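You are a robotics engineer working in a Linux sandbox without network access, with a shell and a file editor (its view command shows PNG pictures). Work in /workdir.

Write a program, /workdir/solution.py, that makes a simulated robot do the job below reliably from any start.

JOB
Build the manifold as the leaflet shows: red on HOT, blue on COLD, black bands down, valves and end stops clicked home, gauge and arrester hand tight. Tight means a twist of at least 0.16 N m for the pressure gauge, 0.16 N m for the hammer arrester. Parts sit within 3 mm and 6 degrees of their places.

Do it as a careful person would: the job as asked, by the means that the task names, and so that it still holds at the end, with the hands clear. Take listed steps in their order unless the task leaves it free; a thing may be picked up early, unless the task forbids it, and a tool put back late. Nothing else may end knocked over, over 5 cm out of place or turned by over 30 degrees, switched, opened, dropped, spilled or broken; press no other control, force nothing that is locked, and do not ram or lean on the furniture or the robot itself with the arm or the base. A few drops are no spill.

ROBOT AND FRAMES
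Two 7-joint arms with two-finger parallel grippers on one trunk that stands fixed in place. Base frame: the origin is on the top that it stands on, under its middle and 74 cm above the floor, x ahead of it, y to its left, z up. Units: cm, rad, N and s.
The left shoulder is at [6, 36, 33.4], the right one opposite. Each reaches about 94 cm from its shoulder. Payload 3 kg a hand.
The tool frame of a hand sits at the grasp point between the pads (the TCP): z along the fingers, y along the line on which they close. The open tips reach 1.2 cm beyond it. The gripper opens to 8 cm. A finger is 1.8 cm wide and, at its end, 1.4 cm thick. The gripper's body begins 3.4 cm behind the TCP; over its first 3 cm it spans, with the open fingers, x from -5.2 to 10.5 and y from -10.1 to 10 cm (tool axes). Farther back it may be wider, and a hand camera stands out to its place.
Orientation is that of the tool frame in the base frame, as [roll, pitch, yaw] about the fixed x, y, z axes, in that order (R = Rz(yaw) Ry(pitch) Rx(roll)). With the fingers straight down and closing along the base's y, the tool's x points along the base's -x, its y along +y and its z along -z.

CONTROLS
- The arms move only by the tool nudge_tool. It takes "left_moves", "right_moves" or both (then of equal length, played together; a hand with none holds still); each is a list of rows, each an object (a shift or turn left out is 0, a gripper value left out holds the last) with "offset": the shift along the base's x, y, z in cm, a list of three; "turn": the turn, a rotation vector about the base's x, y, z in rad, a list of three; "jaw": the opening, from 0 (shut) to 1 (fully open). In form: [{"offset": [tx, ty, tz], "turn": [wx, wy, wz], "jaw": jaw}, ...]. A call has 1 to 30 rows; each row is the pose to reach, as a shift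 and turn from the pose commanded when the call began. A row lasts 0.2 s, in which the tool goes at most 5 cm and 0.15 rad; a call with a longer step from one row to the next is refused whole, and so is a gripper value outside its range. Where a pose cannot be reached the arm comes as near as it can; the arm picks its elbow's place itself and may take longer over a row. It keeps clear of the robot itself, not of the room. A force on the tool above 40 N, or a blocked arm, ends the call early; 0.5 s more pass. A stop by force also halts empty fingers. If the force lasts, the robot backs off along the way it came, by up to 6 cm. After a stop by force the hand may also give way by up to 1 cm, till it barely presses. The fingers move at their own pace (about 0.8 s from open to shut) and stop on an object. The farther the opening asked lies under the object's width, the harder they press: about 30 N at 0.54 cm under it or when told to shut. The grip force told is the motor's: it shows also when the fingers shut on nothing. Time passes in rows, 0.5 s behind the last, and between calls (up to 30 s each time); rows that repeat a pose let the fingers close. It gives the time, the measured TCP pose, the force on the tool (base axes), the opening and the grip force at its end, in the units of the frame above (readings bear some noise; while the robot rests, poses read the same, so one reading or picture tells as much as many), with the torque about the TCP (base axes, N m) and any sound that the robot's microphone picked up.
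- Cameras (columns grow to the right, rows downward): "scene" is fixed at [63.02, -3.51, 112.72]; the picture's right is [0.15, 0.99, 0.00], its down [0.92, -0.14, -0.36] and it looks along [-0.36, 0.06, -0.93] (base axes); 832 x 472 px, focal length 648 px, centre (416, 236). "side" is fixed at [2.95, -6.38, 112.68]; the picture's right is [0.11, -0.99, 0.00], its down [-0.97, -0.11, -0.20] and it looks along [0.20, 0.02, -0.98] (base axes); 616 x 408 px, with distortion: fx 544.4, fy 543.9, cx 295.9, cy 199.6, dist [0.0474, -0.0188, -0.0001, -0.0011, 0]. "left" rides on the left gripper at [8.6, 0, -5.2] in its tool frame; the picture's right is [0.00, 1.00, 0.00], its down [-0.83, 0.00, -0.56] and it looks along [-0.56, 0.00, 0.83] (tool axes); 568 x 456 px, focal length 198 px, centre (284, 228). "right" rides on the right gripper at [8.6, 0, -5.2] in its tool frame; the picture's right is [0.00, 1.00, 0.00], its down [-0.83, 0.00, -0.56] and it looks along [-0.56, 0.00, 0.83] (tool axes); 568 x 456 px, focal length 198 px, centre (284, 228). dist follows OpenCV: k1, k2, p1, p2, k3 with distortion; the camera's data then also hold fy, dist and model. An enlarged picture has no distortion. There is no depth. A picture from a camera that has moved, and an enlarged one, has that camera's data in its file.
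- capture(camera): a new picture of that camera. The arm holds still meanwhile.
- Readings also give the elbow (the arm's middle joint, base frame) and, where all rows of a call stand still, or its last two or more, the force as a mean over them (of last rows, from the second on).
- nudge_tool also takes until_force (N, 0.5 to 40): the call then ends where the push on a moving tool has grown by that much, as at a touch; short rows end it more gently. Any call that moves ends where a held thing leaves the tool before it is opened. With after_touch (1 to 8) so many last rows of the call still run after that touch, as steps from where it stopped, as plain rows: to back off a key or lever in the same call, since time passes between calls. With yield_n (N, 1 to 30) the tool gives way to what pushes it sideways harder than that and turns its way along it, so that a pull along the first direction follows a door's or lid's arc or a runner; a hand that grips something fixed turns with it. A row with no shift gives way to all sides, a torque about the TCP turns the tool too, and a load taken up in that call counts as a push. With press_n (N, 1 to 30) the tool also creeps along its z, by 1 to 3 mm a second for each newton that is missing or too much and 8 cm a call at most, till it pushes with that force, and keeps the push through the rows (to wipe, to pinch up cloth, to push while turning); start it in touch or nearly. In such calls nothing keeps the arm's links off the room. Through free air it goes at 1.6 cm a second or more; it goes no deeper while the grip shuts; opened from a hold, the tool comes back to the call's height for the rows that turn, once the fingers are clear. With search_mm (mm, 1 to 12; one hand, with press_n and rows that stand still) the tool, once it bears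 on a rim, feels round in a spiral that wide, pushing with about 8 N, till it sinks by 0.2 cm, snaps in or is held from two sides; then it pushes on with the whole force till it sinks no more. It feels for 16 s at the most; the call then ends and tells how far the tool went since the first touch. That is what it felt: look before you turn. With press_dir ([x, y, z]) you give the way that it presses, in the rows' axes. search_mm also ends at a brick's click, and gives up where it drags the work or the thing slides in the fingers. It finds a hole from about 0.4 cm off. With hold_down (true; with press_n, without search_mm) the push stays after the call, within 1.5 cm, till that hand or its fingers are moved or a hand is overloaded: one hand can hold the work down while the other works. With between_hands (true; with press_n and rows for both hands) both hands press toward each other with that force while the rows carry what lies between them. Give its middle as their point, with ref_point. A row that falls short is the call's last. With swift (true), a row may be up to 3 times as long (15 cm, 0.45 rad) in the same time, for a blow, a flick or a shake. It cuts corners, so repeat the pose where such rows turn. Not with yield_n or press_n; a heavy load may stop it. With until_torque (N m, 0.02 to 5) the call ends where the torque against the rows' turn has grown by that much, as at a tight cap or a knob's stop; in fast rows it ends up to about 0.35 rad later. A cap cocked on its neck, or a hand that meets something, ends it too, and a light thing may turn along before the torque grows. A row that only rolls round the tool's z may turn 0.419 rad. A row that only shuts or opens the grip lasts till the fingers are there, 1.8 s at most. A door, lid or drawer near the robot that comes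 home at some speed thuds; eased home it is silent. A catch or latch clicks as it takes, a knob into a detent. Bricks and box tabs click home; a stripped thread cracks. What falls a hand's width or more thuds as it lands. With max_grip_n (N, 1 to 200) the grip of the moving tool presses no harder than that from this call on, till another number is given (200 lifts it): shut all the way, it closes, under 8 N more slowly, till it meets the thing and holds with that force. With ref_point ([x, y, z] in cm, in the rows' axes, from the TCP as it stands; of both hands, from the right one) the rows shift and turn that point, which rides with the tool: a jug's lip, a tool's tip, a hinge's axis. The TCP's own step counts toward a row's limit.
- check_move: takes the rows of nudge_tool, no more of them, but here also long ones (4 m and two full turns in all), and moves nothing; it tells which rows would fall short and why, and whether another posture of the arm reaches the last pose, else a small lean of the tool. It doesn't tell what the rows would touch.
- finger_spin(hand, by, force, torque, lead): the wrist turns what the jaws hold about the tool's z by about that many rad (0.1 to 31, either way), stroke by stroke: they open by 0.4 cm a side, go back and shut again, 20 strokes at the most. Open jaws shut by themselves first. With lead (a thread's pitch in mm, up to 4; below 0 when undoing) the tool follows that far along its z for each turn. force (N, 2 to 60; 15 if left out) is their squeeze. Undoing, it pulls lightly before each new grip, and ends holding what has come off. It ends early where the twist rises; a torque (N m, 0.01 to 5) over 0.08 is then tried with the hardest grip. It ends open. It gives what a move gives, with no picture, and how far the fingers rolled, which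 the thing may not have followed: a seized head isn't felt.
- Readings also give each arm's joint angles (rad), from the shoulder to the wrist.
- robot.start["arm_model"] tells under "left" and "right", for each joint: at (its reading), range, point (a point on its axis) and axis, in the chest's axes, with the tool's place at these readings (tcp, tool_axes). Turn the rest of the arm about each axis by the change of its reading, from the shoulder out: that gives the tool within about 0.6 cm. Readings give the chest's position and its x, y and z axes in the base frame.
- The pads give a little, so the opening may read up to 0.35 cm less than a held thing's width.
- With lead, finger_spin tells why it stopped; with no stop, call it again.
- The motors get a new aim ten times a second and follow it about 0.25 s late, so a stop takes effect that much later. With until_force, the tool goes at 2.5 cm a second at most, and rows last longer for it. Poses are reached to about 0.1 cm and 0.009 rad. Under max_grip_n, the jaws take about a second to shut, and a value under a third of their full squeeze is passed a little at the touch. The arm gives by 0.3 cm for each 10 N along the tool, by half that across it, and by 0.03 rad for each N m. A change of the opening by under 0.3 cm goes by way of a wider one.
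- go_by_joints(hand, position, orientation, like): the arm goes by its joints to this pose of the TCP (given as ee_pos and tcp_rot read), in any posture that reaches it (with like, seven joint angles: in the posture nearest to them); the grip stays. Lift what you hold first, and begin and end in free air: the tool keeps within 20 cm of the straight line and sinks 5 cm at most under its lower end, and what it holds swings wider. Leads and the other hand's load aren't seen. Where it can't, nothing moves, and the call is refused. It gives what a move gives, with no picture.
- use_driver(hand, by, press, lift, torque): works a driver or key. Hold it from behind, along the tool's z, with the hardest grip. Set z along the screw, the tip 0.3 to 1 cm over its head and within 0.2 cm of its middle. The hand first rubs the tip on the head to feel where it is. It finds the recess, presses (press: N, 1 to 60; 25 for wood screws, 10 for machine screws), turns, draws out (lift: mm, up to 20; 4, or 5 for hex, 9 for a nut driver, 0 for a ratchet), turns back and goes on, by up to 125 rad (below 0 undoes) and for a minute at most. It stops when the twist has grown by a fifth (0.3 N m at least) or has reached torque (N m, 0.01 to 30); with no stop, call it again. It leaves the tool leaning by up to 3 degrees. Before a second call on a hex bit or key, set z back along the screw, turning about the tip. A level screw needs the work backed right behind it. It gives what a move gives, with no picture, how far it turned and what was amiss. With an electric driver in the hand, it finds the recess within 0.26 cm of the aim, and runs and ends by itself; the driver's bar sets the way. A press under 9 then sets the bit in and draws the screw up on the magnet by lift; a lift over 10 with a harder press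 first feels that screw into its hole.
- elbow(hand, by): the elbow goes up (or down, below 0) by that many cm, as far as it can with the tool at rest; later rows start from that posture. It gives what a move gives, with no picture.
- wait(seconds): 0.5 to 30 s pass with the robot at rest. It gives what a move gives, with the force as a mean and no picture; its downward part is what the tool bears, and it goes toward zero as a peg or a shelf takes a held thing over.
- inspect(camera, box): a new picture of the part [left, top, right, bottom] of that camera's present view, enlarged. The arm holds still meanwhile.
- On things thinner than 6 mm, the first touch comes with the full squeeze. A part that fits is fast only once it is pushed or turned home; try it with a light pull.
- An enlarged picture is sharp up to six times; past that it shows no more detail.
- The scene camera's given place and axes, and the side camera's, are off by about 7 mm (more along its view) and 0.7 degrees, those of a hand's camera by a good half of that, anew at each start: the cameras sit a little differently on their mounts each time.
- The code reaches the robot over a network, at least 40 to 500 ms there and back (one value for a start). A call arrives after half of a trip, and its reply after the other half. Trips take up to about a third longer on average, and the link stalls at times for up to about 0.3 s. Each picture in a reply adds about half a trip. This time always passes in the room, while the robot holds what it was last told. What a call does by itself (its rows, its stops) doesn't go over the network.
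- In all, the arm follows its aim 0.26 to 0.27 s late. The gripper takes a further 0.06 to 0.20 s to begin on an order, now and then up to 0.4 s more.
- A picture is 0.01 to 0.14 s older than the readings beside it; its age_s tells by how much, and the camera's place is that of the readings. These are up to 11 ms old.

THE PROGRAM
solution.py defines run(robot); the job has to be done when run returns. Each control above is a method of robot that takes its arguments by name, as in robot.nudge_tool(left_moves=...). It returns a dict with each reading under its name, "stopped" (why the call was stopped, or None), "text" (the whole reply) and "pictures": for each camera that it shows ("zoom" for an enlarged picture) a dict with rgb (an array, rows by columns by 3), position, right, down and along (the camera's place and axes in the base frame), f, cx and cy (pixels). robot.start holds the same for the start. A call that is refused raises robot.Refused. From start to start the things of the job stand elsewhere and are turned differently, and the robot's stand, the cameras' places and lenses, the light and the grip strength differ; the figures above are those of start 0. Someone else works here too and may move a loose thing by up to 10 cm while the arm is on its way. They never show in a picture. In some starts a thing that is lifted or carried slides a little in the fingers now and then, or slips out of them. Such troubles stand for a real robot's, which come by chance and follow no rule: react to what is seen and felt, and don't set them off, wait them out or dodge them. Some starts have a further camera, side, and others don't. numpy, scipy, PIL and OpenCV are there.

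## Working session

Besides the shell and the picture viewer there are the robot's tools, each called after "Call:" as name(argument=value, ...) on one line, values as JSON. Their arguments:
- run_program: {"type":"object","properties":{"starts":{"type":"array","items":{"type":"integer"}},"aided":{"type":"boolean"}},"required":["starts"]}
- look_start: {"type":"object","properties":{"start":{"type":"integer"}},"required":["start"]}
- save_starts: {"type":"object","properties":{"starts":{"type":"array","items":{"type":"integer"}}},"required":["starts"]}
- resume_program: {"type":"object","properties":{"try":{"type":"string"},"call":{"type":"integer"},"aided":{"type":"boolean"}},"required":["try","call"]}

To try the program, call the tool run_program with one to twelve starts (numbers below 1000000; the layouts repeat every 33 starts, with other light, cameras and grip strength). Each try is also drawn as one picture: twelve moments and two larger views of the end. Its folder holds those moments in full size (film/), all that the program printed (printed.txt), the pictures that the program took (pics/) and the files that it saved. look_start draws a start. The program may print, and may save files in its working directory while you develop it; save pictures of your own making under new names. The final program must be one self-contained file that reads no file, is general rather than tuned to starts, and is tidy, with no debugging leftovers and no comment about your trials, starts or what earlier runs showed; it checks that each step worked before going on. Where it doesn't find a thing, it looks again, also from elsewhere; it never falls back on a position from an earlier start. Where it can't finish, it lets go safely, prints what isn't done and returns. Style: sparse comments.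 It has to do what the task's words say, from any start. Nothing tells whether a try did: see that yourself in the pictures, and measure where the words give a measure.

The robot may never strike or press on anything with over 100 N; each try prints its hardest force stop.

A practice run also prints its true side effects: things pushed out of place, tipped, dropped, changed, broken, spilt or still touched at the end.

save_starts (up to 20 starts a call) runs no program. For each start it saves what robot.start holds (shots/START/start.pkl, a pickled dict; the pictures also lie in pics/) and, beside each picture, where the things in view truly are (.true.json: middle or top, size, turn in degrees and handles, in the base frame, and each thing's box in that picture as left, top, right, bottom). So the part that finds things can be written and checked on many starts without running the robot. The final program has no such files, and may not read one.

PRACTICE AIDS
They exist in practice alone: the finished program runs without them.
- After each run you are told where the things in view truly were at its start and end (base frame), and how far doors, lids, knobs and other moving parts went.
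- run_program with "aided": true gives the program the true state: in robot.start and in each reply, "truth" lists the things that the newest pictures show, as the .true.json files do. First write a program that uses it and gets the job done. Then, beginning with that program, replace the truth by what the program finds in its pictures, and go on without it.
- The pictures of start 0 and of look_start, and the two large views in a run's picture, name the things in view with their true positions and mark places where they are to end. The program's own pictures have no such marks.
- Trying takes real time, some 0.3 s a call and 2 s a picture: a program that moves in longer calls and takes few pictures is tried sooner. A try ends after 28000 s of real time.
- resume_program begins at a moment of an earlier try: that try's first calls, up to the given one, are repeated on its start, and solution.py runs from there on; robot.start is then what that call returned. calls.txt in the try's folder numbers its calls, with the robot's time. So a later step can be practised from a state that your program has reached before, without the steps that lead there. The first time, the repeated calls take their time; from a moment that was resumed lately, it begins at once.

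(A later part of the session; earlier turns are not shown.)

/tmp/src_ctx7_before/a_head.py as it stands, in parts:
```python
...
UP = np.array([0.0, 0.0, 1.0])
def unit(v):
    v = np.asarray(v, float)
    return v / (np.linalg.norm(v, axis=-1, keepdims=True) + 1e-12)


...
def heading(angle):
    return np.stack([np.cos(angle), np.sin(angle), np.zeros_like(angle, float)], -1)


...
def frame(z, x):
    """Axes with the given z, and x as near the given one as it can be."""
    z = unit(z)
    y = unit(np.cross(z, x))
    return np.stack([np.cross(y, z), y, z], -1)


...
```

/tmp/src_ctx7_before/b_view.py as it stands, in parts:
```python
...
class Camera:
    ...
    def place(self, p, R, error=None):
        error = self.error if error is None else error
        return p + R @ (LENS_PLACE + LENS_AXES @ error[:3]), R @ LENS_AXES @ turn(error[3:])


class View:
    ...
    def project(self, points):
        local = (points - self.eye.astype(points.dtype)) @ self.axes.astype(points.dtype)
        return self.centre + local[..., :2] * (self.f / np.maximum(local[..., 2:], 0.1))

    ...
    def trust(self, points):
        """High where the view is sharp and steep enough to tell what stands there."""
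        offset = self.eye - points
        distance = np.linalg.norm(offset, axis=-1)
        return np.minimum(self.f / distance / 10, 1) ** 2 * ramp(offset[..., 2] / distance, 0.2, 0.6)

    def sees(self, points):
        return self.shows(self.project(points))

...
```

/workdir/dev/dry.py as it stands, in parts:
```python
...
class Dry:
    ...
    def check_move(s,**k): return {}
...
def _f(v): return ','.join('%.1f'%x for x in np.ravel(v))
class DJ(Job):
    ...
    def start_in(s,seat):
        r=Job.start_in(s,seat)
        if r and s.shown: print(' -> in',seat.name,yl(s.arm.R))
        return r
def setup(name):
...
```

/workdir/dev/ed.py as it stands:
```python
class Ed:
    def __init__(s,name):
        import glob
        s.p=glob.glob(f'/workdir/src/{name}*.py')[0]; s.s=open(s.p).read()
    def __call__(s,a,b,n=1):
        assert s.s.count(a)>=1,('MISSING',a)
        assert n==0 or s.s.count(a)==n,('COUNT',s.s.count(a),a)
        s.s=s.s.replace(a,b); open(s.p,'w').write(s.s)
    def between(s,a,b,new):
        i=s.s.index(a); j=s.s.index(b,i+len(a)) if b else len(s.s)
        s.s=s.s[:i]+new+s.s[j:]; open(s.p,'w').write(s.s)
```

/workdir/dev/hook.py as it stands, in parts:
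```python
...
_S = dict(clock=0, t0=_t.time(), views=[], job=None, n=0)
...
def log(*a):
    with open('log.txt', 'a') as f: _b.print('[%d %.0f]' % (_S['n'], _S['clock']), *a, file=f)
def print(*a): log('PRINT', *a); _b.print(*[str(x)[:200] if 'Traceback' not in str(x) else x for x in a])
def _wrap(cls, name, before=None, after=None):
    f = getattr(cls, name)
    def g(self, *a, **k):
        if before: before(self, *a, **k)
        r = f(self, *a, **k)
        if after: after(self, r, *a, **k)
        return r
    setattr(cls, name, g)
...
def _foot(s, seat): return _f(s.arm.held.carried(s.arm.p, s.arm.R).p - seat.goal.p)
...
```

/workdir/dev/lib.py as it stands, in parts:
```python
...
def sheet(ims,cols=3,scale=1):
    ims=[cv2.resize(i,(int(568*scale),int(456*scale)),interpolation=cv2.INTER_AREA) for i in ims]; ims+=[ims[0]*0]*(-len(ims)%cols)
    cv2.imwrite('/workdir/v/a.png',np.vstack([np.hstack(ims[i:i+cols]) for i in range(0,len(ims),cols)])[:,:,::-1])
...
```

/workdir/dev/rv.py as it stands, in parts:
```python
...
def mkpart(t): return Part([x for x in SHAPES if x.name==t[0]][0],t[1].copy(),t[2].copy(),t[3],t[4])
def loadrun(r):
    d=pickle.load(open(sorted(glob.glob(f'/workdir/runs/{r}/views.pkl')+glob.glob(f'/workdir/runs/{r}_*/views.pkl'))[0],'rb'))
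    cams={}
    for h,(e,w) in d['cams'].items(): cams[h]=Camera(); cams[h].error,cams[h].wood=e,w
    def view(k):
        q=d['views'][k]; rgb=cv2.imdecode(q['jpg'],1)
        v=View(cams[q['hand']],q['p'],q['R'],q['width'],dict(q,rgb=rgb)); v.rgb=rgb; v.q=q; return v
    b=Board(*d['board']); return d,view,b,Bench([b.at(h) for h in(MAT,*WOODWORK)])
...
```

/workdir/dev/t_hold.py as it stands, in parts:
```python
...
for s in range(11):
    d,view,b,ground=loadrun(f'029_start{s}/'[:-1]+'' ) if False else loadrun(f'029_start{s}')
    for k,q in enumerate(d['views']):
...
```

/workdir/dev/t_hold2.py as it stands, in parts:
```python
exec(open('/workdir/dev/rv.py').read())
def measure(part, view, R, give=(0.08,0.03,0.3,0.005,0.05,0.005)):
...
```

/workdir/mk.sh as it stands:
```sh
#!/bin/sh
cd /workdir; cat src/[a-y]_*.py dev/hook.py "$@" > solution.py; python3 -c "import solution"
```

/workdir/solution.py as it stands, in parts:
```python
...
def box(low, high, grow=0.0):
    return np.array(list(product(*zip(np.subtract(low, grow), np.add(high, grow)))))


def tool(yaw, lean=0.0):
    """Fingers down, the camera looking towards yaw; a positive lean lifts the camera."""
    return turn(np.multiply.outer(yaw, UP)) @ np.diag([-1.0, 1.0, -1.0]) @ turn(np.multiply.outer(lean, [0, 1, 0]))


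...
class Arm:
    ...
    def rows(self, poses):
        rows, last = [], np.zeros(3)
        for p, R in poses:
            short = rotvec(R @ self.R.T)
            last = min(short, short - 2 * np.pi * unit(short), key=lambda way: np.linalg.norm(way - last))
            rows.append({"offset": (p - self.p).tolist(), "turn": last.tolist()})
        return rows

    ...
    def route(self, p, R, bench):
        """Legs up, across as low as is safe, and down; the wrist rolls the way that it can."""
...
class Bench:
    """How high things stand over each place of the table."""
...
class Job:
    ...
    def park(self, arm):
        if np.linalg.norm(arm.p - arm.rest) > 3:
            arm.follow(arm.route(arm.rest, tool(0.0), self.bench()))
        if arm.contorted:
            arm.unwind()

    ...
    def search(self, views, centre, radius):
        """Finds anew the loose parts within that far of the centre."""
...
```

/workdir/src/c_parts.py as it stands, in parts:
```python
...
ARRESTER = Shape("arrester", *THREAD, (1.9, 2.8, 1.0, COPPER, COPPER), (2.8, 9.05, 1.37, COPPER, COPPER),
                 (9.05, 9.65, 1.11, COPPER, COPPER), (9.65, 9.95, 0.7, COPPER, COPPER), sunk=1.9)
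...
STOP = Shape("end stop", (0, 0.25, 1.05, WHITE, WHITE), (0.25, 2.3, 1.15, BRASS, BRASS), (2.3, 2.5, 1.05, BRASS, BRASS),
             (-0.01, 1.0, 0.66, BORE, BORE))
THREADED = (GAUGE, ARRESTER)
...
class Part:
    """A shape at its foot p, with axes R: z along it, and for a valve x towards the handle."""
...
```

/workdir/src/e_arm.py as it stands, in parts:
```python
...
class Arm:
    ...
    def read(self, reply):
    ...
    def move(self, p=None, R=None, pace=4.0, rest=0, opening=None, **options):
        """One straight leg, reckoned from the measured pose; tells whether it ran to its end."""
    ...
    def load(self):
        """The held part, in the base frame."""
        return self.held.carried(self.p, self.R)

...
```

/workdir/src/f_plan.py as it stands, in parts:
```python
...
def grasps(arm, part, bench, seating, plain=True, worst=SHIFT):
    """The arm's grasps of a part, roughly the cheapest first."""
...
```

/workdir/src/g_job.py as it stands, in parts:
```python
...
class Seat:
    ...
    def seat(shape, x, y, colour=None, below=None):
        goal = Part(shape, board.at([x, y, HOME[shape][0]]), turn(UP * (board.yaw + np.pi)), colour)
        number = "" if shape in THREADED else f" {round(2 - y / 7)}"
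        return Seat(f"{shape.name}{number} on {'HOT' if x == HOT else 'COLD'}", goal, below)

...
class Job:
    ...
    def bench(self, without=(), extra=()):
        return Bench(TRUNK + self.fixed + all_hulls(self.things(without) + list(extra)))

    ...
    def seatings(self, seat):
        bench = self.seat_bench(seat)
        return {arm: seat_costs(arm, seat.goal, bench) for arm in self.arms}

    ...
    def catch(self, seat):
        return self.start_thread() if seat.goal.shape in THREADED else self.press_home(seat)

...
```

```bash
cd /workdir; cat > /tmp/e.py <<'E'
exec(open('/workdir/dev/ed.py').read())
e=Ed('g_')
e("if seat.fast and self.doubt is None:","if seat.fast:")
e('''        self.arm.move(self.arm.p + UP * 3, pace=1.0, rest=1)
''','''        out = (self.arm.p - self.arm.shoulder) * [1, 1, 0]
        self.arm.move(self.arm.p + UP * 3 + unit(out) * max(15 - np.linalg.norm(out), 0), pace=1.0, rest=1)
''')
e=Ed('../dev/hook')
e.between("_wrap(Job, 'start_in'","_wrap(Job, 'set_down'",'''_wrap(Job, 'insert', after=lambda s, r, seat: log('  insert', seat.name, r, _foot(s, seat)))
_wrap(Arm, 'lower', after=lambda s, r, *a: r or log('  touch', _f(s.load.p), 'F', _f(s.force - s.zero)))
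_wrap(Arm, 'is_caught', before=lambda s: _S.update(z=_f(s.load.p) + ' F ' + _f(s.force - s.zero)), after=lambda s, r: log('  caught', r, _S['z'], _f(_S['F'][-2])))
_wrap(Arm, 'unload', before=lambda s: _S.update(u=_f(s.force - s.zero)))
_S['F'] = []
''')
e("_wrap(Job, 'press_home', after=lambda s, r, seat: seat.fast or log('  NOT FAST'))","_wrap(Job, 'press_home', after=lambda s, r, seat: (r and 'snap' in s.arm.heard) or log('  press_home', r, _S['u'], _foot(s, seat)))")
e("after=lambda s, r, *a, **k: _S['M'].append(s.moment[2]))","after=lambda s, r, *a, **k: (_S['M'].append(s.moment[2]), _S['F'].append(s.force - s.zero)))")
e("log('  SEARCH', _f(s.p), _f(s.force))","log('  SEARCH', _f(s.load.p), _f(s.force))")
e("if self.stopped and 'as was asked' not in self.stopped","if self.stopped and 'as was asked' not in self.stopped and 'force on the tool changed' not in self.stopped")
e("if reply.get('heard'):","if reply.get('heard') and reply['heard'] != 'snap':")
e=Ed('../dev/dry')
e('''    def start_in(s,seat):
        r=Job.start_in(s,seat)''','''    def catch(s,seat): return True
    def insert(s,seat):
        r=Job.insert(s,seat)''')
E
python3 /tmp/e.py; ./mk.sh; cat dev/t_ref.py; (timeout 570 python3 dev/dry.py 028_start{0..10} > /tmp/d1.txt 2>&1 &) ; timeout 570 python3 dev/dry.py 11 12 14 18 19 21 22 23 029_start{1,5,7} > /tmp/d2.txt 2>&1; cat /tmp/d1.txt /tmp/d2.txt | cut -c1-230
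```

```text
exec(open('dev/lib.py').read())
res={}
for s in [int(a) for a in sys.argv[1:]] or ST:
    d,cams,vs,b=load(s); t=time.time()
    S=Search(vs,b.hulls(),Bench([b.at(h) for h in(MAT,*WOODWORK)])); sd=S.seeds((2,-47),(64,b.p[1]+49)); sd=[p for p in sd if not(p[0]-b.p[0]>19.4 and -16<p[1]-b.p[1]<27) and np.hypot(p[0]-6,abs(p[1])-36)>8.5 and np.hypot(p[0],p[1])>7]
    fs=S.parts(sd,SHAPES); t1=time.time()
    print(s,len(sd),'%.1f'%(t1-t),[sum(p.shape is sh for p in fs) for sh in SHAPES],end=' ')
    for f in fs:
        if f.match<.55 or not f.upright: print('|',f.shape.name[:3],f.p.round(1),'' if f.upright else f.R[:,2].round(2),'%.2f'%(f.match),end='')
    print()
    for tr in d['truth']:
        c=np.array(tr['centre'],float)
        if 'valve' in tr['name']: c-=0.5*heading(np.radians(tr['yaw']-90))
        f=min(fs,key=lambda p:np.linalg.norm(p.middle-c)); dy=np.degrees(wrap(bearing(f.R[:,0])-np.radians(tr['yaw']-90))) if f.shape is VALVE else 0
        if np.linalg.norm(f.middle-c)>1 or {RED:'red',BLUE:'blue',None:''}[f.colour] not in tr['name']: print('  MISS',tr['name'],c); continue
        res.setdefault(f.shape.name,[]).append(np.r_[f.middle-c,dy,f.match])
    pickle.dump([(f.shape.name,f.p,f.R,f.colour,f.match) for f in fs],open(f'dev/parts{s}.pkl','wb'))
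for k,v in res.items(): v=np.array(v); print(k,v.mean(0),v.std(0),abs(v[:,:4]).max(0),v[:,4].min())
   end(17.3,-36.8,2.1) r 12.8 (0.43, 0.92) -0.2,1.6,0.8 mg 0.26 -> in end stop 3 on COLD (-0.56, 0.92)
028_start0 ok 319 calls 24 s
028_start1 STUCK no end stop is in sight and in reach; left ['4.1,-19.0,1.2'] 303 calls 27 s
028_start2 ok 309 calls 23 s
   gau(46.5,32.1,3.3 ax -0.0,1.0,0.0) l 11.5 (-1.54, -0.5) 0.5,-0.6,0.3 mg 9.00 -> in gauge on COLD (0.19, 1.03)
   end(19.6,-32.4,1.2 ax 1.0,0.0,-0.0) r 16.8 (0.04, 0.7) -0.3,-2.2,0.7 mg 0.38 -> in end stop 3 on COLD (2.0, -0.89)
028_start3 ok 335 calls 28 s
   end(18.5,-23.2,1.2 ax 1.0,-0.0,0.0) r 8.3 (-0.01, 0.65) -0.3,0.0,0.3 mg 3.51 -> in end stop 3 on COLD (2.35, -0.91)
028_start4 ok 312 calls 28 s
   end(11.1,-21.3,1.2) r 6.9 (0.79, 0.6) 0.5,0.0,0.7 mg 0.35 -> in end stop 3 on COLD (-0.56, 0.6)
028_start5 ok 314 calls 19 s
   end(13.9,-17.4,1.1 ax 1.0,-0.1,0.0) l 8.3 (-0.06, 0.65) -0.5,0.0,0.4 mg 1.43 -> put 58.5,34.0,1.2 0.7,0.7,0.0 (0.79, 0.67)
   gau(42.0,26.5,3.6) l 1.5 (-1.05, 0.0) -0.0,0.0,0.0 mg 9.00 -> in gauge on COLD (-0.91, 0.0)
   end(58.5,34.0,1.2 ax 0.7,0.7,0.0) l 8.6 (0.79, 0.7) -0.8,-0.0,0.0 mg 9.00 -> put 28.5,38.0,2.0 0.7,-0.7,0.0 (-0.79, 0.7)
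   end(28.5,38.0,2.0 ax 0.7,-0.7,0.0) l 6.9 (-0.79, 0.8) -0.3,-0.0,0.4 mg 7.39 -> in end stop 3 on COLD (2.45, -0.77)
028_start6 ok 353 calls 26 s
028_start7 ok 321 calls 21 s
   end(18.4,-30.7,1.2) r 6.6 (-0.35, 0.76) -0.3,0.0,0.5 mg 0.27 -> in end stop 3 on COLD (-0.55, 0.76)
028_start8 ok 312 calls 24 s
028_start9 ok 315 calls 20 s
028_start10 ok 316 calls 22 s
11 ok 324 calls 22 s
   gau(51.4,20.0,2.9 ax 1.0,-0.0,0.3) l 20.0 (-0.03, 0.25) -0.0,-0.0,-0.0 mg 9.00 -> put 63.5,29.0,2.5 0.7,0.7,0.0 (0.79, 0.52)
   gau(63.5,29.0,2.5 ax 0.7,0.7,0.0) l 7.2 (-2.36, -0.5) 0.0,0.0,-0.0 mg 9.00 -> in gauge on COLD (0.12, 1.07)
12 ok 347 calls 27 s
   end(54.5,-4.9,2.1) l 10.2 (-2.79, 0.6) -0.5,1.2,0.7 mg 9.00 -> put 61.5,34.0,1.2  (0.79, 0.6)
   gau(42.4,25.0,3.6) l 0.1 (-0.87, 0.0) 0.0,-0.0,0.0 mg 9.00 -> in gauge on COLD (-0.99, 0.01)
   val(29.9,44.4,3.9) l 7.4 (0.61, 0.3) -0.5,0.0,0.5 mg 7.29 -> in valve 3 on COLD (-2.93, 0.31)
14 ok 338 calls 26 s
 -> put 46.5,42.0,2.1  (1.57, -0.0)
   gau(46.5,29.1,3.6) l 1.6 (-0.96, 0.0) -0.0,0.0,0.0 mg 9.00 -> in gauge on COLD (-0.91, 0.0)
   arr(56.1,38.0,1.4 ax 1.0,-0.0,-0.0) l 21.8 (-0.04, 0.05) -3.0,-0.0,0.6 mg 9.00 -> put 58.5,36.0,1.4 0.5,-0.9,0.0 (-1.05, 0.03)
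   arr(58.5,36.0,1.4 ax 0.5,-0.9,0.0) l 19.6 (-1.05, 0.05) -1.5,0.0,-0.1 mg 9.00 -> put 58.5,38.0,1.4 0.5,0.9,0.0 (1.05, 0.0)
   arr(58.5,38.0,1.4 ax 0.5,0.9,0.0) l 19.7 (1.05, 0.05) -1.5,-0.0,-0.1 mg 9.00 -> put 58.5,38.0,1.4 0.5,0.9,0.0 (1.05, 0.0)
   arr(58.5,38.0,1.4 ax 0.5,0.9,0.0) l 19.7 (1.05, 0.05) -1.5,-0.0,-0.1 mg 9.00 -> put 58.5,38.0,1.4 0.5,0.9,0.0 (1.05, 0.0)
   arr(58.5,38.0,1.4 ax 0.5,0.9,0.0) l 19.7 (1.05, 0.05) -1.5,-0.0,-0.1 mg 9.00 -> put 58.5,38.0,1.4 0.5,0.9,0.0 (1.05, 0.0)
   arr(58.5,38.0,1.4 ax 0.5,0.9,0.0) l 19.7 (1.05, 0.05) -1.5,-0.0,-0.1 mg 9.00 -> put 58.5,38.0,1.4 0.5,0.9,0.0 (1.05, 0.0)
   arr(58.5,38.0,1.4 ax 0.5,0.9,0.0) l 19.7 (1.05, 0.05) -1.5,-0.0,-0.1 mg 9.00 -> put 58.5,38.0,1.4 0.5,0.9,0.0 (1.05, 0.0)
   arr(58.5,38.0,1.4 ax 0.5,0.9,0.0) l 19.7 (1.05, 0.05) -1.5,-0.0,-0.1 mg 9.00 -> put 58.5,38.0,1.4 0.5,0.9,0.0 (1.05, 0.0)
   arr(58.5,38.0,1.4 ax 0.5,0.9,0.0) l 19.7 (1.05, 0.05) -1.5,-0.0,-0.1 mg 9.00 -> put 58.5,38.0,1.4 0.5,0.9,0.0 (1.05, 0.0)
   arr(58.5,38.0,1.4 ax 0.5,0.9,0.0) l 19.7 (1.05, 0.05) -1.5,-0.0,-0.1 mg 9.00 -> put 58.5,38.0,1.4 0.5,0.9,0.0 (1.05, 0.0)
   arr(58.5,38.0,1.4 ax 0.5,0.9,0.0) l 19.7 (1.05, 0.05) -1.5,-0.0,-0.1 mg 9.00 -> put 58.5,38.0,1.4 0.5,0.9,0.0 (1.05, 0.0)
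   arr(58.5,38.0,1.4 ax 0.5,0.9,0.0) l 19.7 (1.05, 0.05) -1.5,0.0,-0.1 mg 9.00 -> put 58.5,38.0,1.4 0.5,0.9,0.0 (1.05, 0.0)
   arr(58.5,38.0,1.4 ax 0.5,0.9,0.0) l 19.7 (1.05, 0.05) -1.5,-0.0,-0.1 mg 9.00 -> put 58.5,38.0,1.4 0.5,0.9,0.0 (1.05, 0.0)
   arr(58.5,38.0,1.4 ax 0.5,0.9,0.0) l 19.7 (1.05, 0.05) -1.5,-0.0,-0.1 mg 9.00 -> put 58.5,38.0,1.4 0.5,0.9,0.0 (1.05, 0.0)
18 STUCK the arrester on HOT would not go home; left ['24.0,39.0,3.9', '24.0,25.0,3.9', '31.5,39.0,3.9'] 248 calls 52 s
   val(22.6,33.3,3.9) l 10.7 (-0.26, 0.75) 0.3,0.0,0.2 mg 3.26 -> put 32.5,32.0,3.9  (0.0, 0.75)
   val(32.5,32.0,3.9) l 3.6 (-1.22, 0.6) -0.1,0.0,0.2 mg 9.50 -> in valve 3 on COLD (0.6, 0.6)
   end(13.9,-23.1,1.2) r 6.7 (0.17, 0.75) 0.0,-0.0,0.7 mg 1.21 -> in end stop 3 on COLD (-0.56, 0.75)
19 ok 340 calls 21 s
   end(17.1,-37.2,1.2) r 22.1 (0.52, 0.8) -0.5,2.2,0.7 mg -0.26 -> in end stop 3 on COLD (0.75, 0.8)
21 ok 318 calls 23 s
   end(13.5,-16.9,1.1 ax 1.0,0.0,0.0) l 8.9 (0.05, 0.5) -0.5,0.0,0.4 mg 1.76 -> put 56.5,34.0,1.2 0.5,0.9,0.0 (1.05, 0.51)
   gau(42.0,26.5,3.6) l 1.5 (-1.05, 0.0) -0.0,-0.0,0.0 mg 9.00 -> in gauge on COLD (-0.99, 0.0)
   end(56.5,34.0,1.2 ax 0.5,0.9,0.0) l 8.6 (1.05, 0.65) -0.5,0.0,0.4 mg 9.00 -> put 30.5,32.0,2.0 1.0,0.0,-0.0 (0.0, 0.65)
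   end(30.5,32.0,2.0 ax 1.0,0.0,-0.0) l 7.0 (0.0, 0.8) -0.3,0.0,0.3 mg 11.67 -> in end stop 3 on COLD (2.54, -0.77)
22 ok 353 calls 31 s
   end(16.8,-35.8,1.2) r 29.5 (0.64, 0.8) -0.2,2.2,1.0 mg -0.27 -> in end stop 3 on COLD (-0.52, 0.8)
23 ok 319 calls 21 s
029_start1 STUCK no end stop is in sight and in reach; left ['4.1,-19.0,1.2'] 300 calls 25 s
   end(11.2,-21.3,1.2) r 6.9 (0.79, 0.6) 0.5,-0.0,0.7 mg 0.37 -> in end stop 3 on COLD (-0.56, 0.6)
029_start5 ok 315 calls 19 s
   end(7.0,-22.9,1.2) r 7.0 (0.74, 0.8) -0.0,0.0,0.5 mg 0.23 -> in end stop 3 on COLD (-0.6, 0.8)
029_start7 ok 323 calls 24 s
```

```bash
cd /workdir; cat > /tmp/s.py <<'E'
import sys; sys.argv=['x']
exec(open('/workdir/dev/dry.py').read())
j=setup('18'); seat=j.steps[0][1]; S=j.seatings(seat)
for a in j.arms: print(a.name,S[a].min(1).round(1))
arr=[p for p in j.loose if p.shape is ARRESTER][0]; j.loose.remove(arr)
for pos,yaw in (((58.5,38),1.05),((58.5,38),-1.05),((58.5,38),2.1),((58.5,38),-2.1),((58.5,30),0),((58.5,30),3.14),((60,32),1.57)):
    ax=heading(yaw); p=Part(ARRESTER,np.r_[pos,1.37]-ax*5,frame(ax,UP))
    for plain in (True,False):
        print(pos,yaw,plain,[(round(g.cost,1),yl(g.R)) for g in islice(grasps(j.arms[0],p,j.bench(),S[j.arms[0]],plain),3)])
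E
python3 /tmp/s.py; ls runs/029_start1/film | head -3
```

```text
left [inf 8.7 7.9 7.2 6.4 5.6 4.8 0.1 4.4 4.7 5.  5.3 5.6 5.9 6.2]
right [inf 9.7 8.9 8.2 7.4 6.6 5.9 1.1 5.4 5.7 6.  6.3 6.7 7.8 8.6]
(58.5, 38) 1.05 True [(np.float64(19.9), (1.05, -0.05)), (np.float64(20.0), (1.05, 0.05)), (np.float64(20.0), (1.05, 0.0))]
(58.5, 38) 1.05 False [(np.float64(19.7), (1.05, 0.05)), (np.float64(19.7), (1.05, 0.0)), (np.float64(19.8), (1.05, 0.4))]
(58.5, 38) -1.05 True [(np.float64(19.6), (-1.05, 0.05)), (np.float64(19.6), (-1.05, 0.0)), (np.float64(19.7), (-1.05, 0.1))]
(58.5, 38) -1.05 False [(np.float64(19.6), (-1.05, 0.05)), (np.float64(19.6), (-1.05, 0.0)), (np.float64(19.7), (-1.05, 0.05))]
(58.5, 38) 2.1 True [(np.float64(21.1), (-1.04, 0.35)), (np.float64(21.6), (-1.04, 0.15)), (np.float64(21.8), (-1.04, 0.2))]
(58.5, 38) 2.1 False [(np.float64(19.9), (-1.04, 0.05)), (np.float64(20.1), (-1.04, 0.05)), (np.float64(20.1), (-1.04, 0.05))]
(58.5, 38) -2.1 True [(np.float64(19.9), (-2.1, -0.05)), (np.float64(20.1), (-2.1, -0.05)), (np.float64(20.3), (-2.1, -0.1))]
(58.5, 38) -2.1 False [(np.float64(19.7), (1.04, -0.05)), (np.float64(19.7), (1.04, 0.0)), (np.float64(19.8), (-2.1, 0.05))]
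(58.5, 30) 0 True []
(58.5, 30) 0 False []
(58.5, 30) 3.14 True []
(58.5, 30) 3.14 False []
(60, 32) 1.57 True [(np.float64(13.4), (1.57, 0.6)), (np.float64(13.7), (1.57, 0.6)), (np.float64(19.6), (-1.57, -0.05))]
(60, 32) 1.57 False [(np.float64(10.9), (-1.57, -0.5)), (np.float64(10.9), (-1.57, -0.5)), (np.float64(12.6), (1.57, 0.6))]
00_0s.png
01_48s.png
02_86s.png
```

View /workdir/runs/029_start1/film.png

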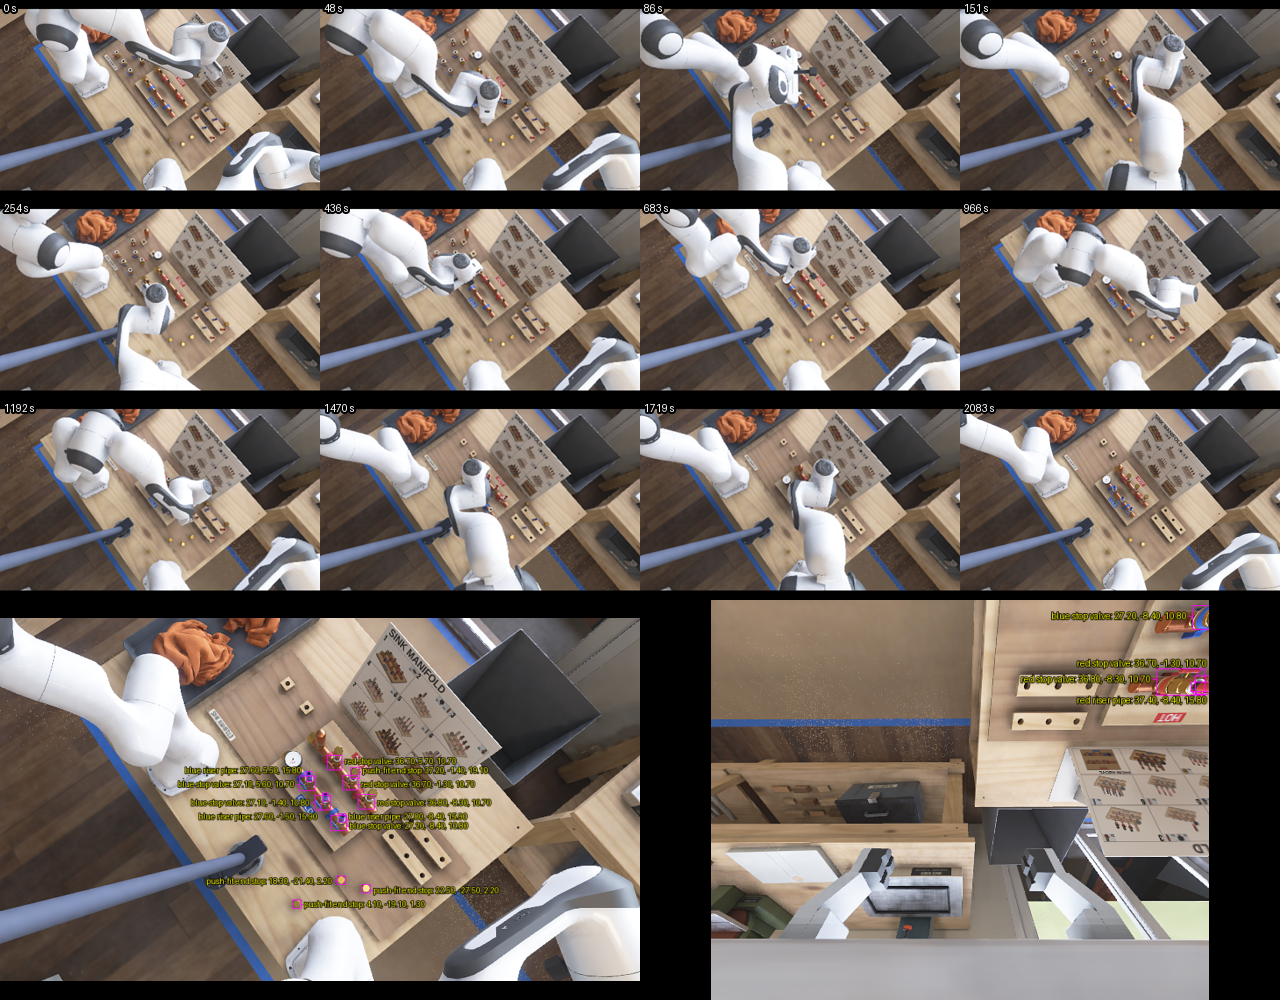

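```bash
cd /workdir; cat > /tmp/t.py <<'E'

def run(robot):
    import re
    j=Job(robot); np.set_printoptions(precision=1,suppress=True,linewidth=200)
    for a in j.arms: j.park(a)
    def chk(a,poses):
        r=robot.check_move(**{f"{a.name}_moves": a.rows(poses)})
        t=r.get(f"{a.name} hand would fall short")
        if not t: return ' ok  '
        m=re.search(r'row (\d+): ([^;]*); short by ([\d.]+)',t)
        return '%s%s%.0f'%(m[1],'O' if 'other' in m[2] else 'B' if 'body' in m[2] else 'r',min(float(m[3]),9))+'  '
    B=Bench([box([-2,-2,0],[2,2,120])])
    p=np.array([4.13,-19.05,1.75])
    for a,yaws in ((j.arms[1],np.arange(0.2,2.7,.3)),(j.arms[0],np.r_[np.arange(-2.7,-.2,.3)])):
        print(a.name,yaws)
        for lean in ((0.45,0.6,0.75,0.9) if a.side<0 else (-0.3,-0.15,0,0.15,0.3)):
            print(lean,*[chk(a,a.route(p-8*tool(y,lean)[:,2],tool(y,lean),B)+[(p,tool(y,lean))]) for y in yaws])
    for a,yaw,d in ((j.arms[1],2.2,heading(2.2)),(j.arms[0],-2.2,heading(-2.2)),(j.arms[1],1.6,heading(1.6)),(j.arms[0],-1.6,heading(-1.6))):
        for z in (2,14):
            R=tool(yaw); q=-d*22+UP*z
            r=robot.check_move(**{f"{a.name}_moves": a.rows(a.route(-d*22+UP*14+[12,0,0],R,B)+[(-d*16+UP*14+[4,0,0],R),(-d*16+UP*z,R),(-d*4+UP*z,R)])})
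            print(a.name,yaw,z,str(r.get(f"{a.name} hand would fall short"))[:110])
E
cat src/[a-y]_*.py /tmp/t.py > solution.py
```

```text
(no output)
```

Call:
run_program(starts=[1], aided=true)

```text
start 1: the program ran to its end; ended at 55 s after 94 calls; force stops 0; side effects: none; picture: runs/032_start1/film.png
truly, at the start (base frame, cm): red riser pipe middle [45.0, -34.5, 4.8], turned -90.0 degrees; blue riser pipe middle [45.0, -27.5, 4.8], turned -90.0 degrees; blue riser pipe middle [45.0, -20.5, 4.8], turned -90.0 degrees; red riser pipe middle [37.5, -34.5, 4.8], turned -90.0 degrees; blue riser pipe middle [37.5, -27.5, 4.8], turned -90.0 degrees; red riser pipe middle [37.5, -20.5, 4.8], turned -90.0 degrees; red stop valve middle [23.5, 39.0, 3.9], turned -90.0 degrees; blue stop valve middle [23.5, 32.0, 3.9], turned -90.0 degrees; blue stop valve middle [23.5, 25.0, 3.9], turned -90.0 degrees; red stop valve middle [35.9, 39.1, 3.9], turned -34.0 degrees; blue stop valve middle [32.4, 32.0, 3.9], turned -69.0 degrees; red stop valve middle [33.8, 26.2, 3.9], turned 97.0 degrees; push-fit end stop middle [18.3, -21.4, 2.2], turned 159.0 degrees; push-fit end stop middle [22.5, -27.5, 2.2], turned -90.0 degrees; push-fit end stop middle [4.1, -19.1, 1.3], turned 39.0 degrees; push-fit end stop middle [48.4, -18.2, 2.2], turned -23.0 degrees
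truly, at the end (base frame, cm): red riser pipe middle [45.0, -34.5, 4.8], turned -90.0 degrees; blue riser pipe middle [45.0, -27.5, 4.8], turned -90.0 degrees; blue riser pipe middle [45.0, -20.5, 4.8], turned -90.0 degrees; red riser pipe middle [37.5, -34.5, 4.8], turned -90.0 degrees; blue riser pipe middle [37.5, -27.5, 4.8], turned -90.0 degrees; red riser pipe middle [37.5, -20.5, 4.8], turned -90.0 degrees; red stop valve middle [23.5, 39.0, 3.9], turned -90.0 degrees; blue stop valve middle [23.5, 32.0, 3.9], turned -90.0 degrees; blue stop valve middle [23.5, 25.0, 3.9], turned -90.0 degrees; red stop valve middle [35.9, 39.1, 3.9], turned -34.0 degrees; blue stop valve middle [32.4, 32.0, 3.9], turned -69.0 degrees; red stop valve middle [33.8, 26.2, 3.9], turned 97.0 degrees; push-fit end stop middle [18.3, -21.4, 2.2], turned 159.0 degrees; push-fit end stop middle [22.5, -27.5, 2.2], turned -90.0 degrees; push-fit end stop middle [4.1, -19.1, 1.3], turned 39.0 degrees; push-fit end stop middle [48.4, -18.2, 2.2], turned -23.0 degrees
right [0.2 0.5 0.8 1.1 1.4 1.7 2.  2.3 2.6]
0.45 4r3   5r8    ok    ok    ok    ok    ok    ok   5B4  
0.6 5B8   5B2    ok    ok    ok   4B1   4B9   3B0   5B2  
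0.75 5B6    ok    ok    ok   4B6   4B8   4B9   3B4   5B1  
0.9 5B4    ok    ok    ok   4B9   4B9   3B2   3B6    ok  
left [-2.7 -2.4 -2.1 -1.8 -1.5 -1.2 -0.9 -0.6 -0.3]
-0.3 4O9   4O9    ok   4B9   4B9   4B9   3B4   3B6   3B8  
-0.15 4O9   4O9   4O9   4O9   4O9   4O9   4B9   3O0   3O3  
0 3O2   3O2   3O2   3B2   3O2   3O2   3O2   3O2   3O3  
0.15 3O5   3O6   3O6   3O6   3O5   3O4   3B4   3B3   3B4  
0.3 3O8   3O9   3O9   3O9   3O8   3O6   3O5   3O4   3O2  
right 2.2 2 row 5, 6, 7 (row 5: joint 2, 4 at its end (1 is at the shoulder); short by 11.0 cm and 0.0 rad; no clear postu
right 2.2 14 row 5, 6, 7 (row 5: joint 2, 4 at its end (1 is at the shoulder); short by 11.0 cm and 0.0 rad; no clear postu
left -2.2 2 row 5, 6, 7 (row 5: joint 2, 4 at its end (1 is at the shoulder); short by 11.3 cm and 0.0 rad; no clear postu
left -2.2 14 row 5, 6, 7 (row 5: joint 2, 4 at its end (1 is at the shoulder); short by 11.3 cm and 0.0 rad; no clear postu
right 1.6 2 row 4, 5, 6, 7 (row 4: joint 4 at its end (1 is at the shoulder); short by 10.5 cm and 0.0 rad; no clear postu
right 1.6 14 row 4, 5, 6, 7 (row 4: joint 4 at its end (1 is at the shoulder); short by 10.5 cm and 0.0 rad; no clear postu
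left -1.6 2 row 4, 5, 6, 7 (row 4: joint 4 at its end (1 is at the shoulder); short by 10.7 cm and 0.0 rad; no clear postu
left -1.6 14 row 4, 5, 6, 7 (row 4: joint 4 at its end (1 is at the shoulder); short by 10.7 cm and 0.0 rad; no clear postu
```

```bash
cd /workdir; cat > /tmp/s.py <<'E'
exec(open('/workdir/dev/rv.py').read())
ims=[]
for s in (1,5):
    d,view,b,ground=loadrun(f'029_start{s}')
    c=[]
    for k in range(24):
        v=view(k)
        if v.sees(np.array([[0,0,0.],[0,0,8]])).all(): c.append((np.linalg.norm(v.eye),k))
    for _,k in sorted(c)[:2]:
        v=view(k); im=v.rgb.copy()
        for z,r,col in ((0,4,(0,255,0)),(0,.1,(0,255,0)),(5,2,(255,0,255)),(10,2,(255,0,255)),(15,2,(255,0,255))):
            for u in v.project(heading(np.arange(40)*np.pi/20)*r+UP*z): cv2.circle(im,(int(u[0]),int(u[1])),1,col,-1)
        cv2.putText(im,f'{s}/{k}',(5,25),0,.8,(255,255,0),2); ims.append(im)
sheet(ims,2,1)
E
python3 /tmp/s.py
```

```text
(no output)
```

View /workdir/v/a.png

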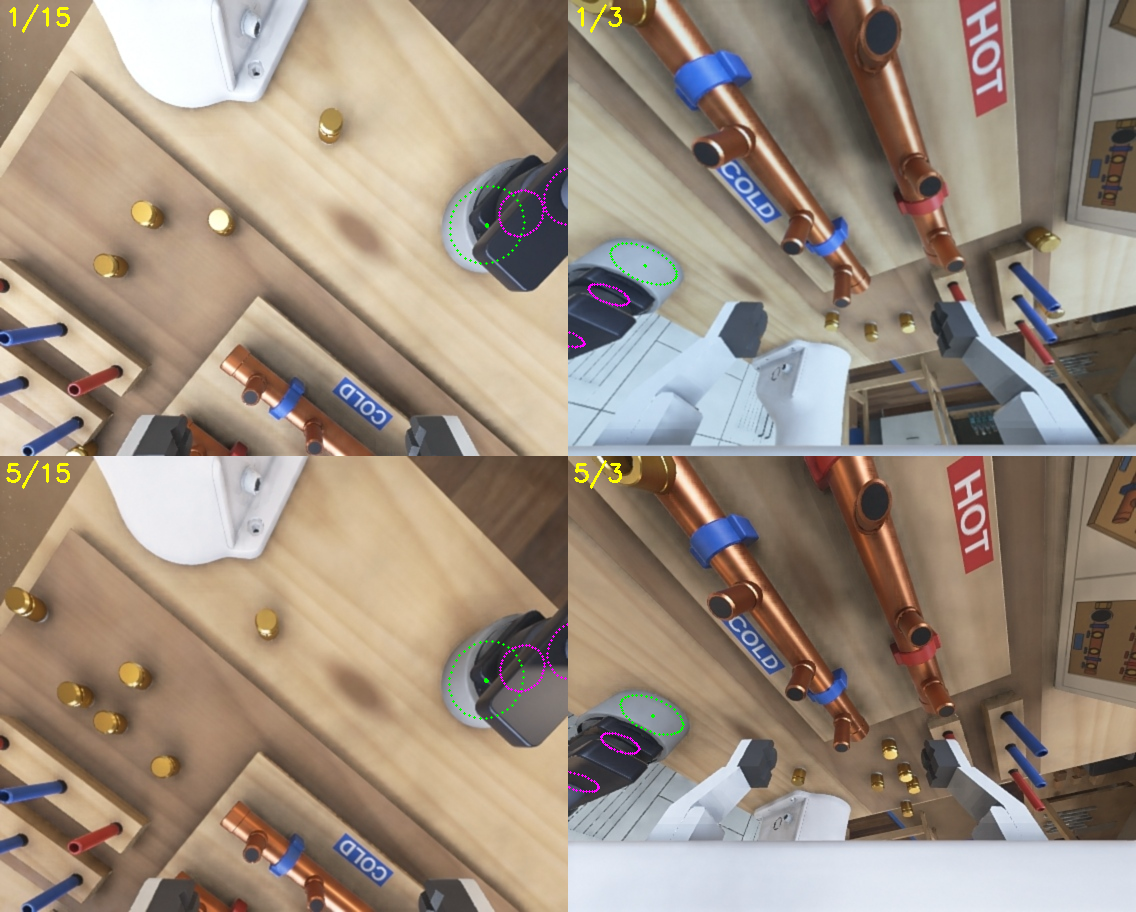

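```bash
cd /workdir
cat > /tmp/e.py <<'E'
exec(open('/workdir/dev/ed.py').read())
e=Ed('e_')
e("TRUNK = [box([-5, -5, 0], [5, 5, 120]), box([-7, -7, 0], [7, 7, 10])]","TRUNK = [radius * heading(np.arange(16) * np.pi / 8) + [-1.5, 0, height] for radius, height in ((3, 120), (7, 12))]")
e=Ed('f_')
e("14 if shape in THREADED","7 if shape in THREADED")
e("len(order) // 100 + 1","len(order) // 50 + 1")
e=Ed('g_')
e("self.board), 80):","self.board), 200):")
e("places.append((cost + 0.05 * len(places), p, R, part))","places.append((cost + 0.02 * len(places), p, R, part))")
e("min(place[0] for place in places) < 5:","min(place[0] for place in places) < 4 + 0.07 * len(places):")
E
python3 /tmp/e.py; ./mk.sh; (timeout 570 python3 dev/dry.py 028_start{1,3,5,6,7} 029_start{1,5,7} > /tmp/d1.txt 2>&1 &) ; timeout 570 python3 dev/dry.py 12 14 18 19 22 > /tmp/d2.txt 2>&1; sleep 20; cat /tmp/d1.txt /tmp/d2.txt | cut -c1-230
```

```text
028_start1 ok 318 calls 25 s
   gau(46.5,32.1,3.3 ax -0.0,1.0,0.0) l 11.4 (-1.54, -0.5) 0.5,-0.6,0.3 mg 9.00 -> in gauge on COLD (-0.42, 1.03)
   end(19.6,-32.4,1.2 ax 1.0,0.0,-0.0) r 16.8 (0.04, 0.7) -0.3,-2.2,0.7 mg 0.38 -> in end stop 3 on COLD (2.0, -0.89)
028_start3 ok 335 calls 27 s
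028_start5 ok 313 calls 23 s
   end(13.9,-17.4,1.1 ax 1.0,-0.1,0.0) l 8.3 (-0.06, 0.65) -0.5,0.0,0.4 mg 1.43 -> put 58.5,34.0,1.2 0.7,0.7,0.0 (0.79, 0.67)
   gau(42.0,26.5,3.6) l 1.5 (-1.05, 0.0) -0.0,0.0,0.0 mg 9.00 -> in gauge on COLD (-1.25, 0.0)
   end(58.5,34.0,1.2 ax 0.7,0.7,0.0) l 8.6 (0.79, 0.7) -0.8,-0.0,0.0 mg 9.00 -> in end stop 3 on COLD (0.53, -0.87)
028_start6 ok 335 calls 30 s
   end(7.0,-23.0,1.2) r 6.1 (1.12, 0.88) -0.2,-0.0,0.5 mg 0.31 -> in end stop 3 on COLD (-0.57, 0.88)
028_start7 ok 322 calls 24 s
029_start1 ok 322 calls 24 s
   gau(51.4,20.0,2.9 ax 1.0,-0.0,0.3) l 20.0 (-0.03, 0.25) -0.0,-0.0,-0.0 mg 9.00 -> put 63.5,29.0,2.5 0.7,0.7,0.0 (0.79, 0.52)
   gau(63.5,29.0,2.5 ax 0.7,0.7,0.0) l 7.2 (-2.36, -0.5) 0.0,0.0,-0.0 mg 9.00 -> in gauge on COLD (-0.49, 1.07)
12 ok 346 calls 31 s
   end(54.5,-4.9,2.1) l 10.2 (-2.79, 0.6) -0.5,1.2,0.7 mg 9.00 -> put 15.5,2.0,1.2  (-1.05, 0.6)
   gau(42.4,25.0,3.6) l 0.1 (-0.87, 0.0) 0.0,-0.0,0.0 mg 9.00 -> in gauge on COLD (-1.25, 0.01)
   val(29.9,44.4,3.9) l 7.4 (0.61, 0.3) -0.5,0.0,0.5 mg 7.29 -> in valve 3 on COLD (-2.93, 0.31)
14 ok 346 calls 28 s
 -> put 12.5,2.0,1.2  (2.88, -0.0)
   gau(46.5,29.1,3.6) l 1.5 (-0.96, 0.0) -0.0,0.0,0.0 mg 9.00 -> in gauge on COLD (-1.34, 0.0)
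   arr(56.1,38.0,1.4 ax 1.0,-0.0,-0.0) l 21.8 (-0.04, 0.05) -3.0,-0.0,0.6 mg 9.00 -> put 48.5,34.0,2.3 -0.0,-1.0,0.0 (-1.57, 0.03)
   arr(48.5,34.0,2.3 ax -0.0,-1.0,0.0) l 19.6 (-1.57, 0.05) -1.5,-0.0,-0.1 mg 9.00 -> put 48.5,36.0,2.3 -0.0,-1.0,0.0 (-1.57, 0.0)
   arr(48.5,36.0,2.3 ax -0.0,-1.0,0.0) l 15.7 (-1.77, 0.5) -3.3,0.6,-1.1 mg 9.00 -> in arrester on HOT (-1.68, -1.07)
   end(13.9,-21.6,0.6) r 7.8 (0.44, 0.6) 0.0,0.0,0.7 mg 1.31 -> in end stop 3 on COLD (0.79, 0.6)
18 ok 380 calls 37 s
   val(22.6,33.3,3.9) l 6.5 (0.35, 0.75) -0.2,-0.0,0.2 mg 2.99 -> in valve 3 on COLD (2.44, 0.75)
   end(13.9,-23.1,1.2) r 6.7 (0.17, 0.75) 0.0,-0.0,0.7 mg 1.21 -> in end stop 3 on COLD (-0.56, 0.75)
19 ok 326 calls 21 s
   end(13.5,-16.9,1.1 ax 1.0,0.0,0.0) l 8.9 (0.05, 0.5) -0.5,0.0,0.4 mg 1.76 -> put 56.5,34.0,1.2 0.5,0.9,0.0 (1.05, 0.51)
   gau(42.0,26.5,3.6) l 1.5 (-1.05, 0.0) -0.0,-0.0,0.0 mg 9.00 -> in gauge on COLD (-1.34, 0.0)
   end(56.5,34.0,1.2 ax 0.5,0.9,0.0) l 8.6 (1.05, 0.65) -0.5,0.0,0.4 mg 9.00 -> in end stop 3 on COLD (0.54, -0.92)
22 ok 337 calls 30 s
```

```bash
cd /workdir; timeout 570 python3 dev/t_ref.py 2>&1 | cut -c1-260
```

```text
0 36 10.9 [1, 1, 6, 6, 6] 
1 37 11.6 [1, 1, 6, 6, 6] 
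3 43 9.6 [1, 1, 6, 6, 6] | gau [46.5 29.3  3.4] [-0.02  1.    0.02] 0.81| end [ 20.7 -32.3   1. ] [-1.   -0.02  0.02] 0.68
4 40 8.9 [1, 1, 6, 6, 6] | end [ 19.7 -23.2   1.1] [-1.   -0.   -0.02] 0.66
6 43 9.1 [1, 1, 6, 6, 6] | end [ 15.1 -17.4   1.2] [-1.    0.06 -0.04] 0.68
8 39 9.2 [1, 1, 6, 7, 6] | ris [ 47.7 -51.4   4. ] [-0.  1. -0.] 0.46
11 34 8.7 [1, 1, 6, 6, 5] 
  MISS push-fit end stop [ 41.  -22.    2.2]
12 39 9.7 [1, 1, 6, 6, 6] | gau [49.3 19.8  1.1] [0.85 0.05 0.53] 0.68
14 47 9.0 [1, 1, 6, 6, 6] 
18 49 9.1 [1, 1, 6, 6, 6] | arr [51.1 38.2  1.5] [ 1.   -0.04 -0.02] 0.88| end [ 15.3 -21.6   0.9] [-0.99 -0.04  0.17] 0.55
19 41 9.0 [1, 1, 6, 6, 6] 
21 43 9.5 [1, 1, 6, 6, 6] 
22 50 8.0 [1, 1, 6, 6, 6] | end [ 14.7 -16.9   1.1] [-1.   -0.06 -0.02] 0.66
23 38 8.1 [1, 1, 6, 6, 6] 
riser [ 0.012  0.022 -0.209  0.     0.898] [0.02  0.026 0.053 0.    0.053] [0.065 0.084 0.382 0.   ] 0.7056179775280899
valve [ 0.011  0.013 -0.002 -0.066  0.785] [0.032 0.028 0.051 1.032 0.048] [0.108 0.094 0.136 2.756] 0.6626323751891074
end stop [-0.011  0.017 -0.068  0.     0.786] [0.049 0.039 0.119 0.    0.079] [0.198 0.153 0.381 0.   ] 0.5509090909090909
```

```bash
cd /workdir; cat > /tmp/s.py <<'E'
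exec(open('/workdir/dev/rv.py').read())
ims=[]
def crop(v,pt,h=3.2):
    u=v.project(pt); r=int(h*v.f/np.linalg.norm(v.eye-pt)); 
    return cv2.resize(cv2.getRectSubPix(v.rgb,(2*r,2*r),(float(u[0]),float(u[1]))),(200,200),interpolation=cv2.INTER_CUBIC)
for s in (3,4,6,18,22,11):
    d,cams,vs,b=load(s); ps=[mkpart(t) for t in pickle.load(open(f'dev/parts{s}.pkl','rb'))]
    p=[p for p in ps if p.shape is STOP and not p.upright]
    pt=p[0].middle if p else np.array([41,-22,2.2])
    for v in sorted(vs,key=lambda v:-v.trust(pt)*v.sees(pt))[:3]:
        im=crop(v,pt)
        if p:
            u=(v.project(p[0].p)-v.project(pt))*100/(3.2*v.f/np.linalg.norm(v.eye-pt))+100; cv2.circle(im,(int(u[0]),int(u[1])),3,(0,255,0),-1)
        cv2.putText(im,str(s),(5,25),0,.8,(255,255,0),2); ims.append(im)
sheet(ims,6,1)
E
python3 /tmp/s.py
```

```text
(no output)
```

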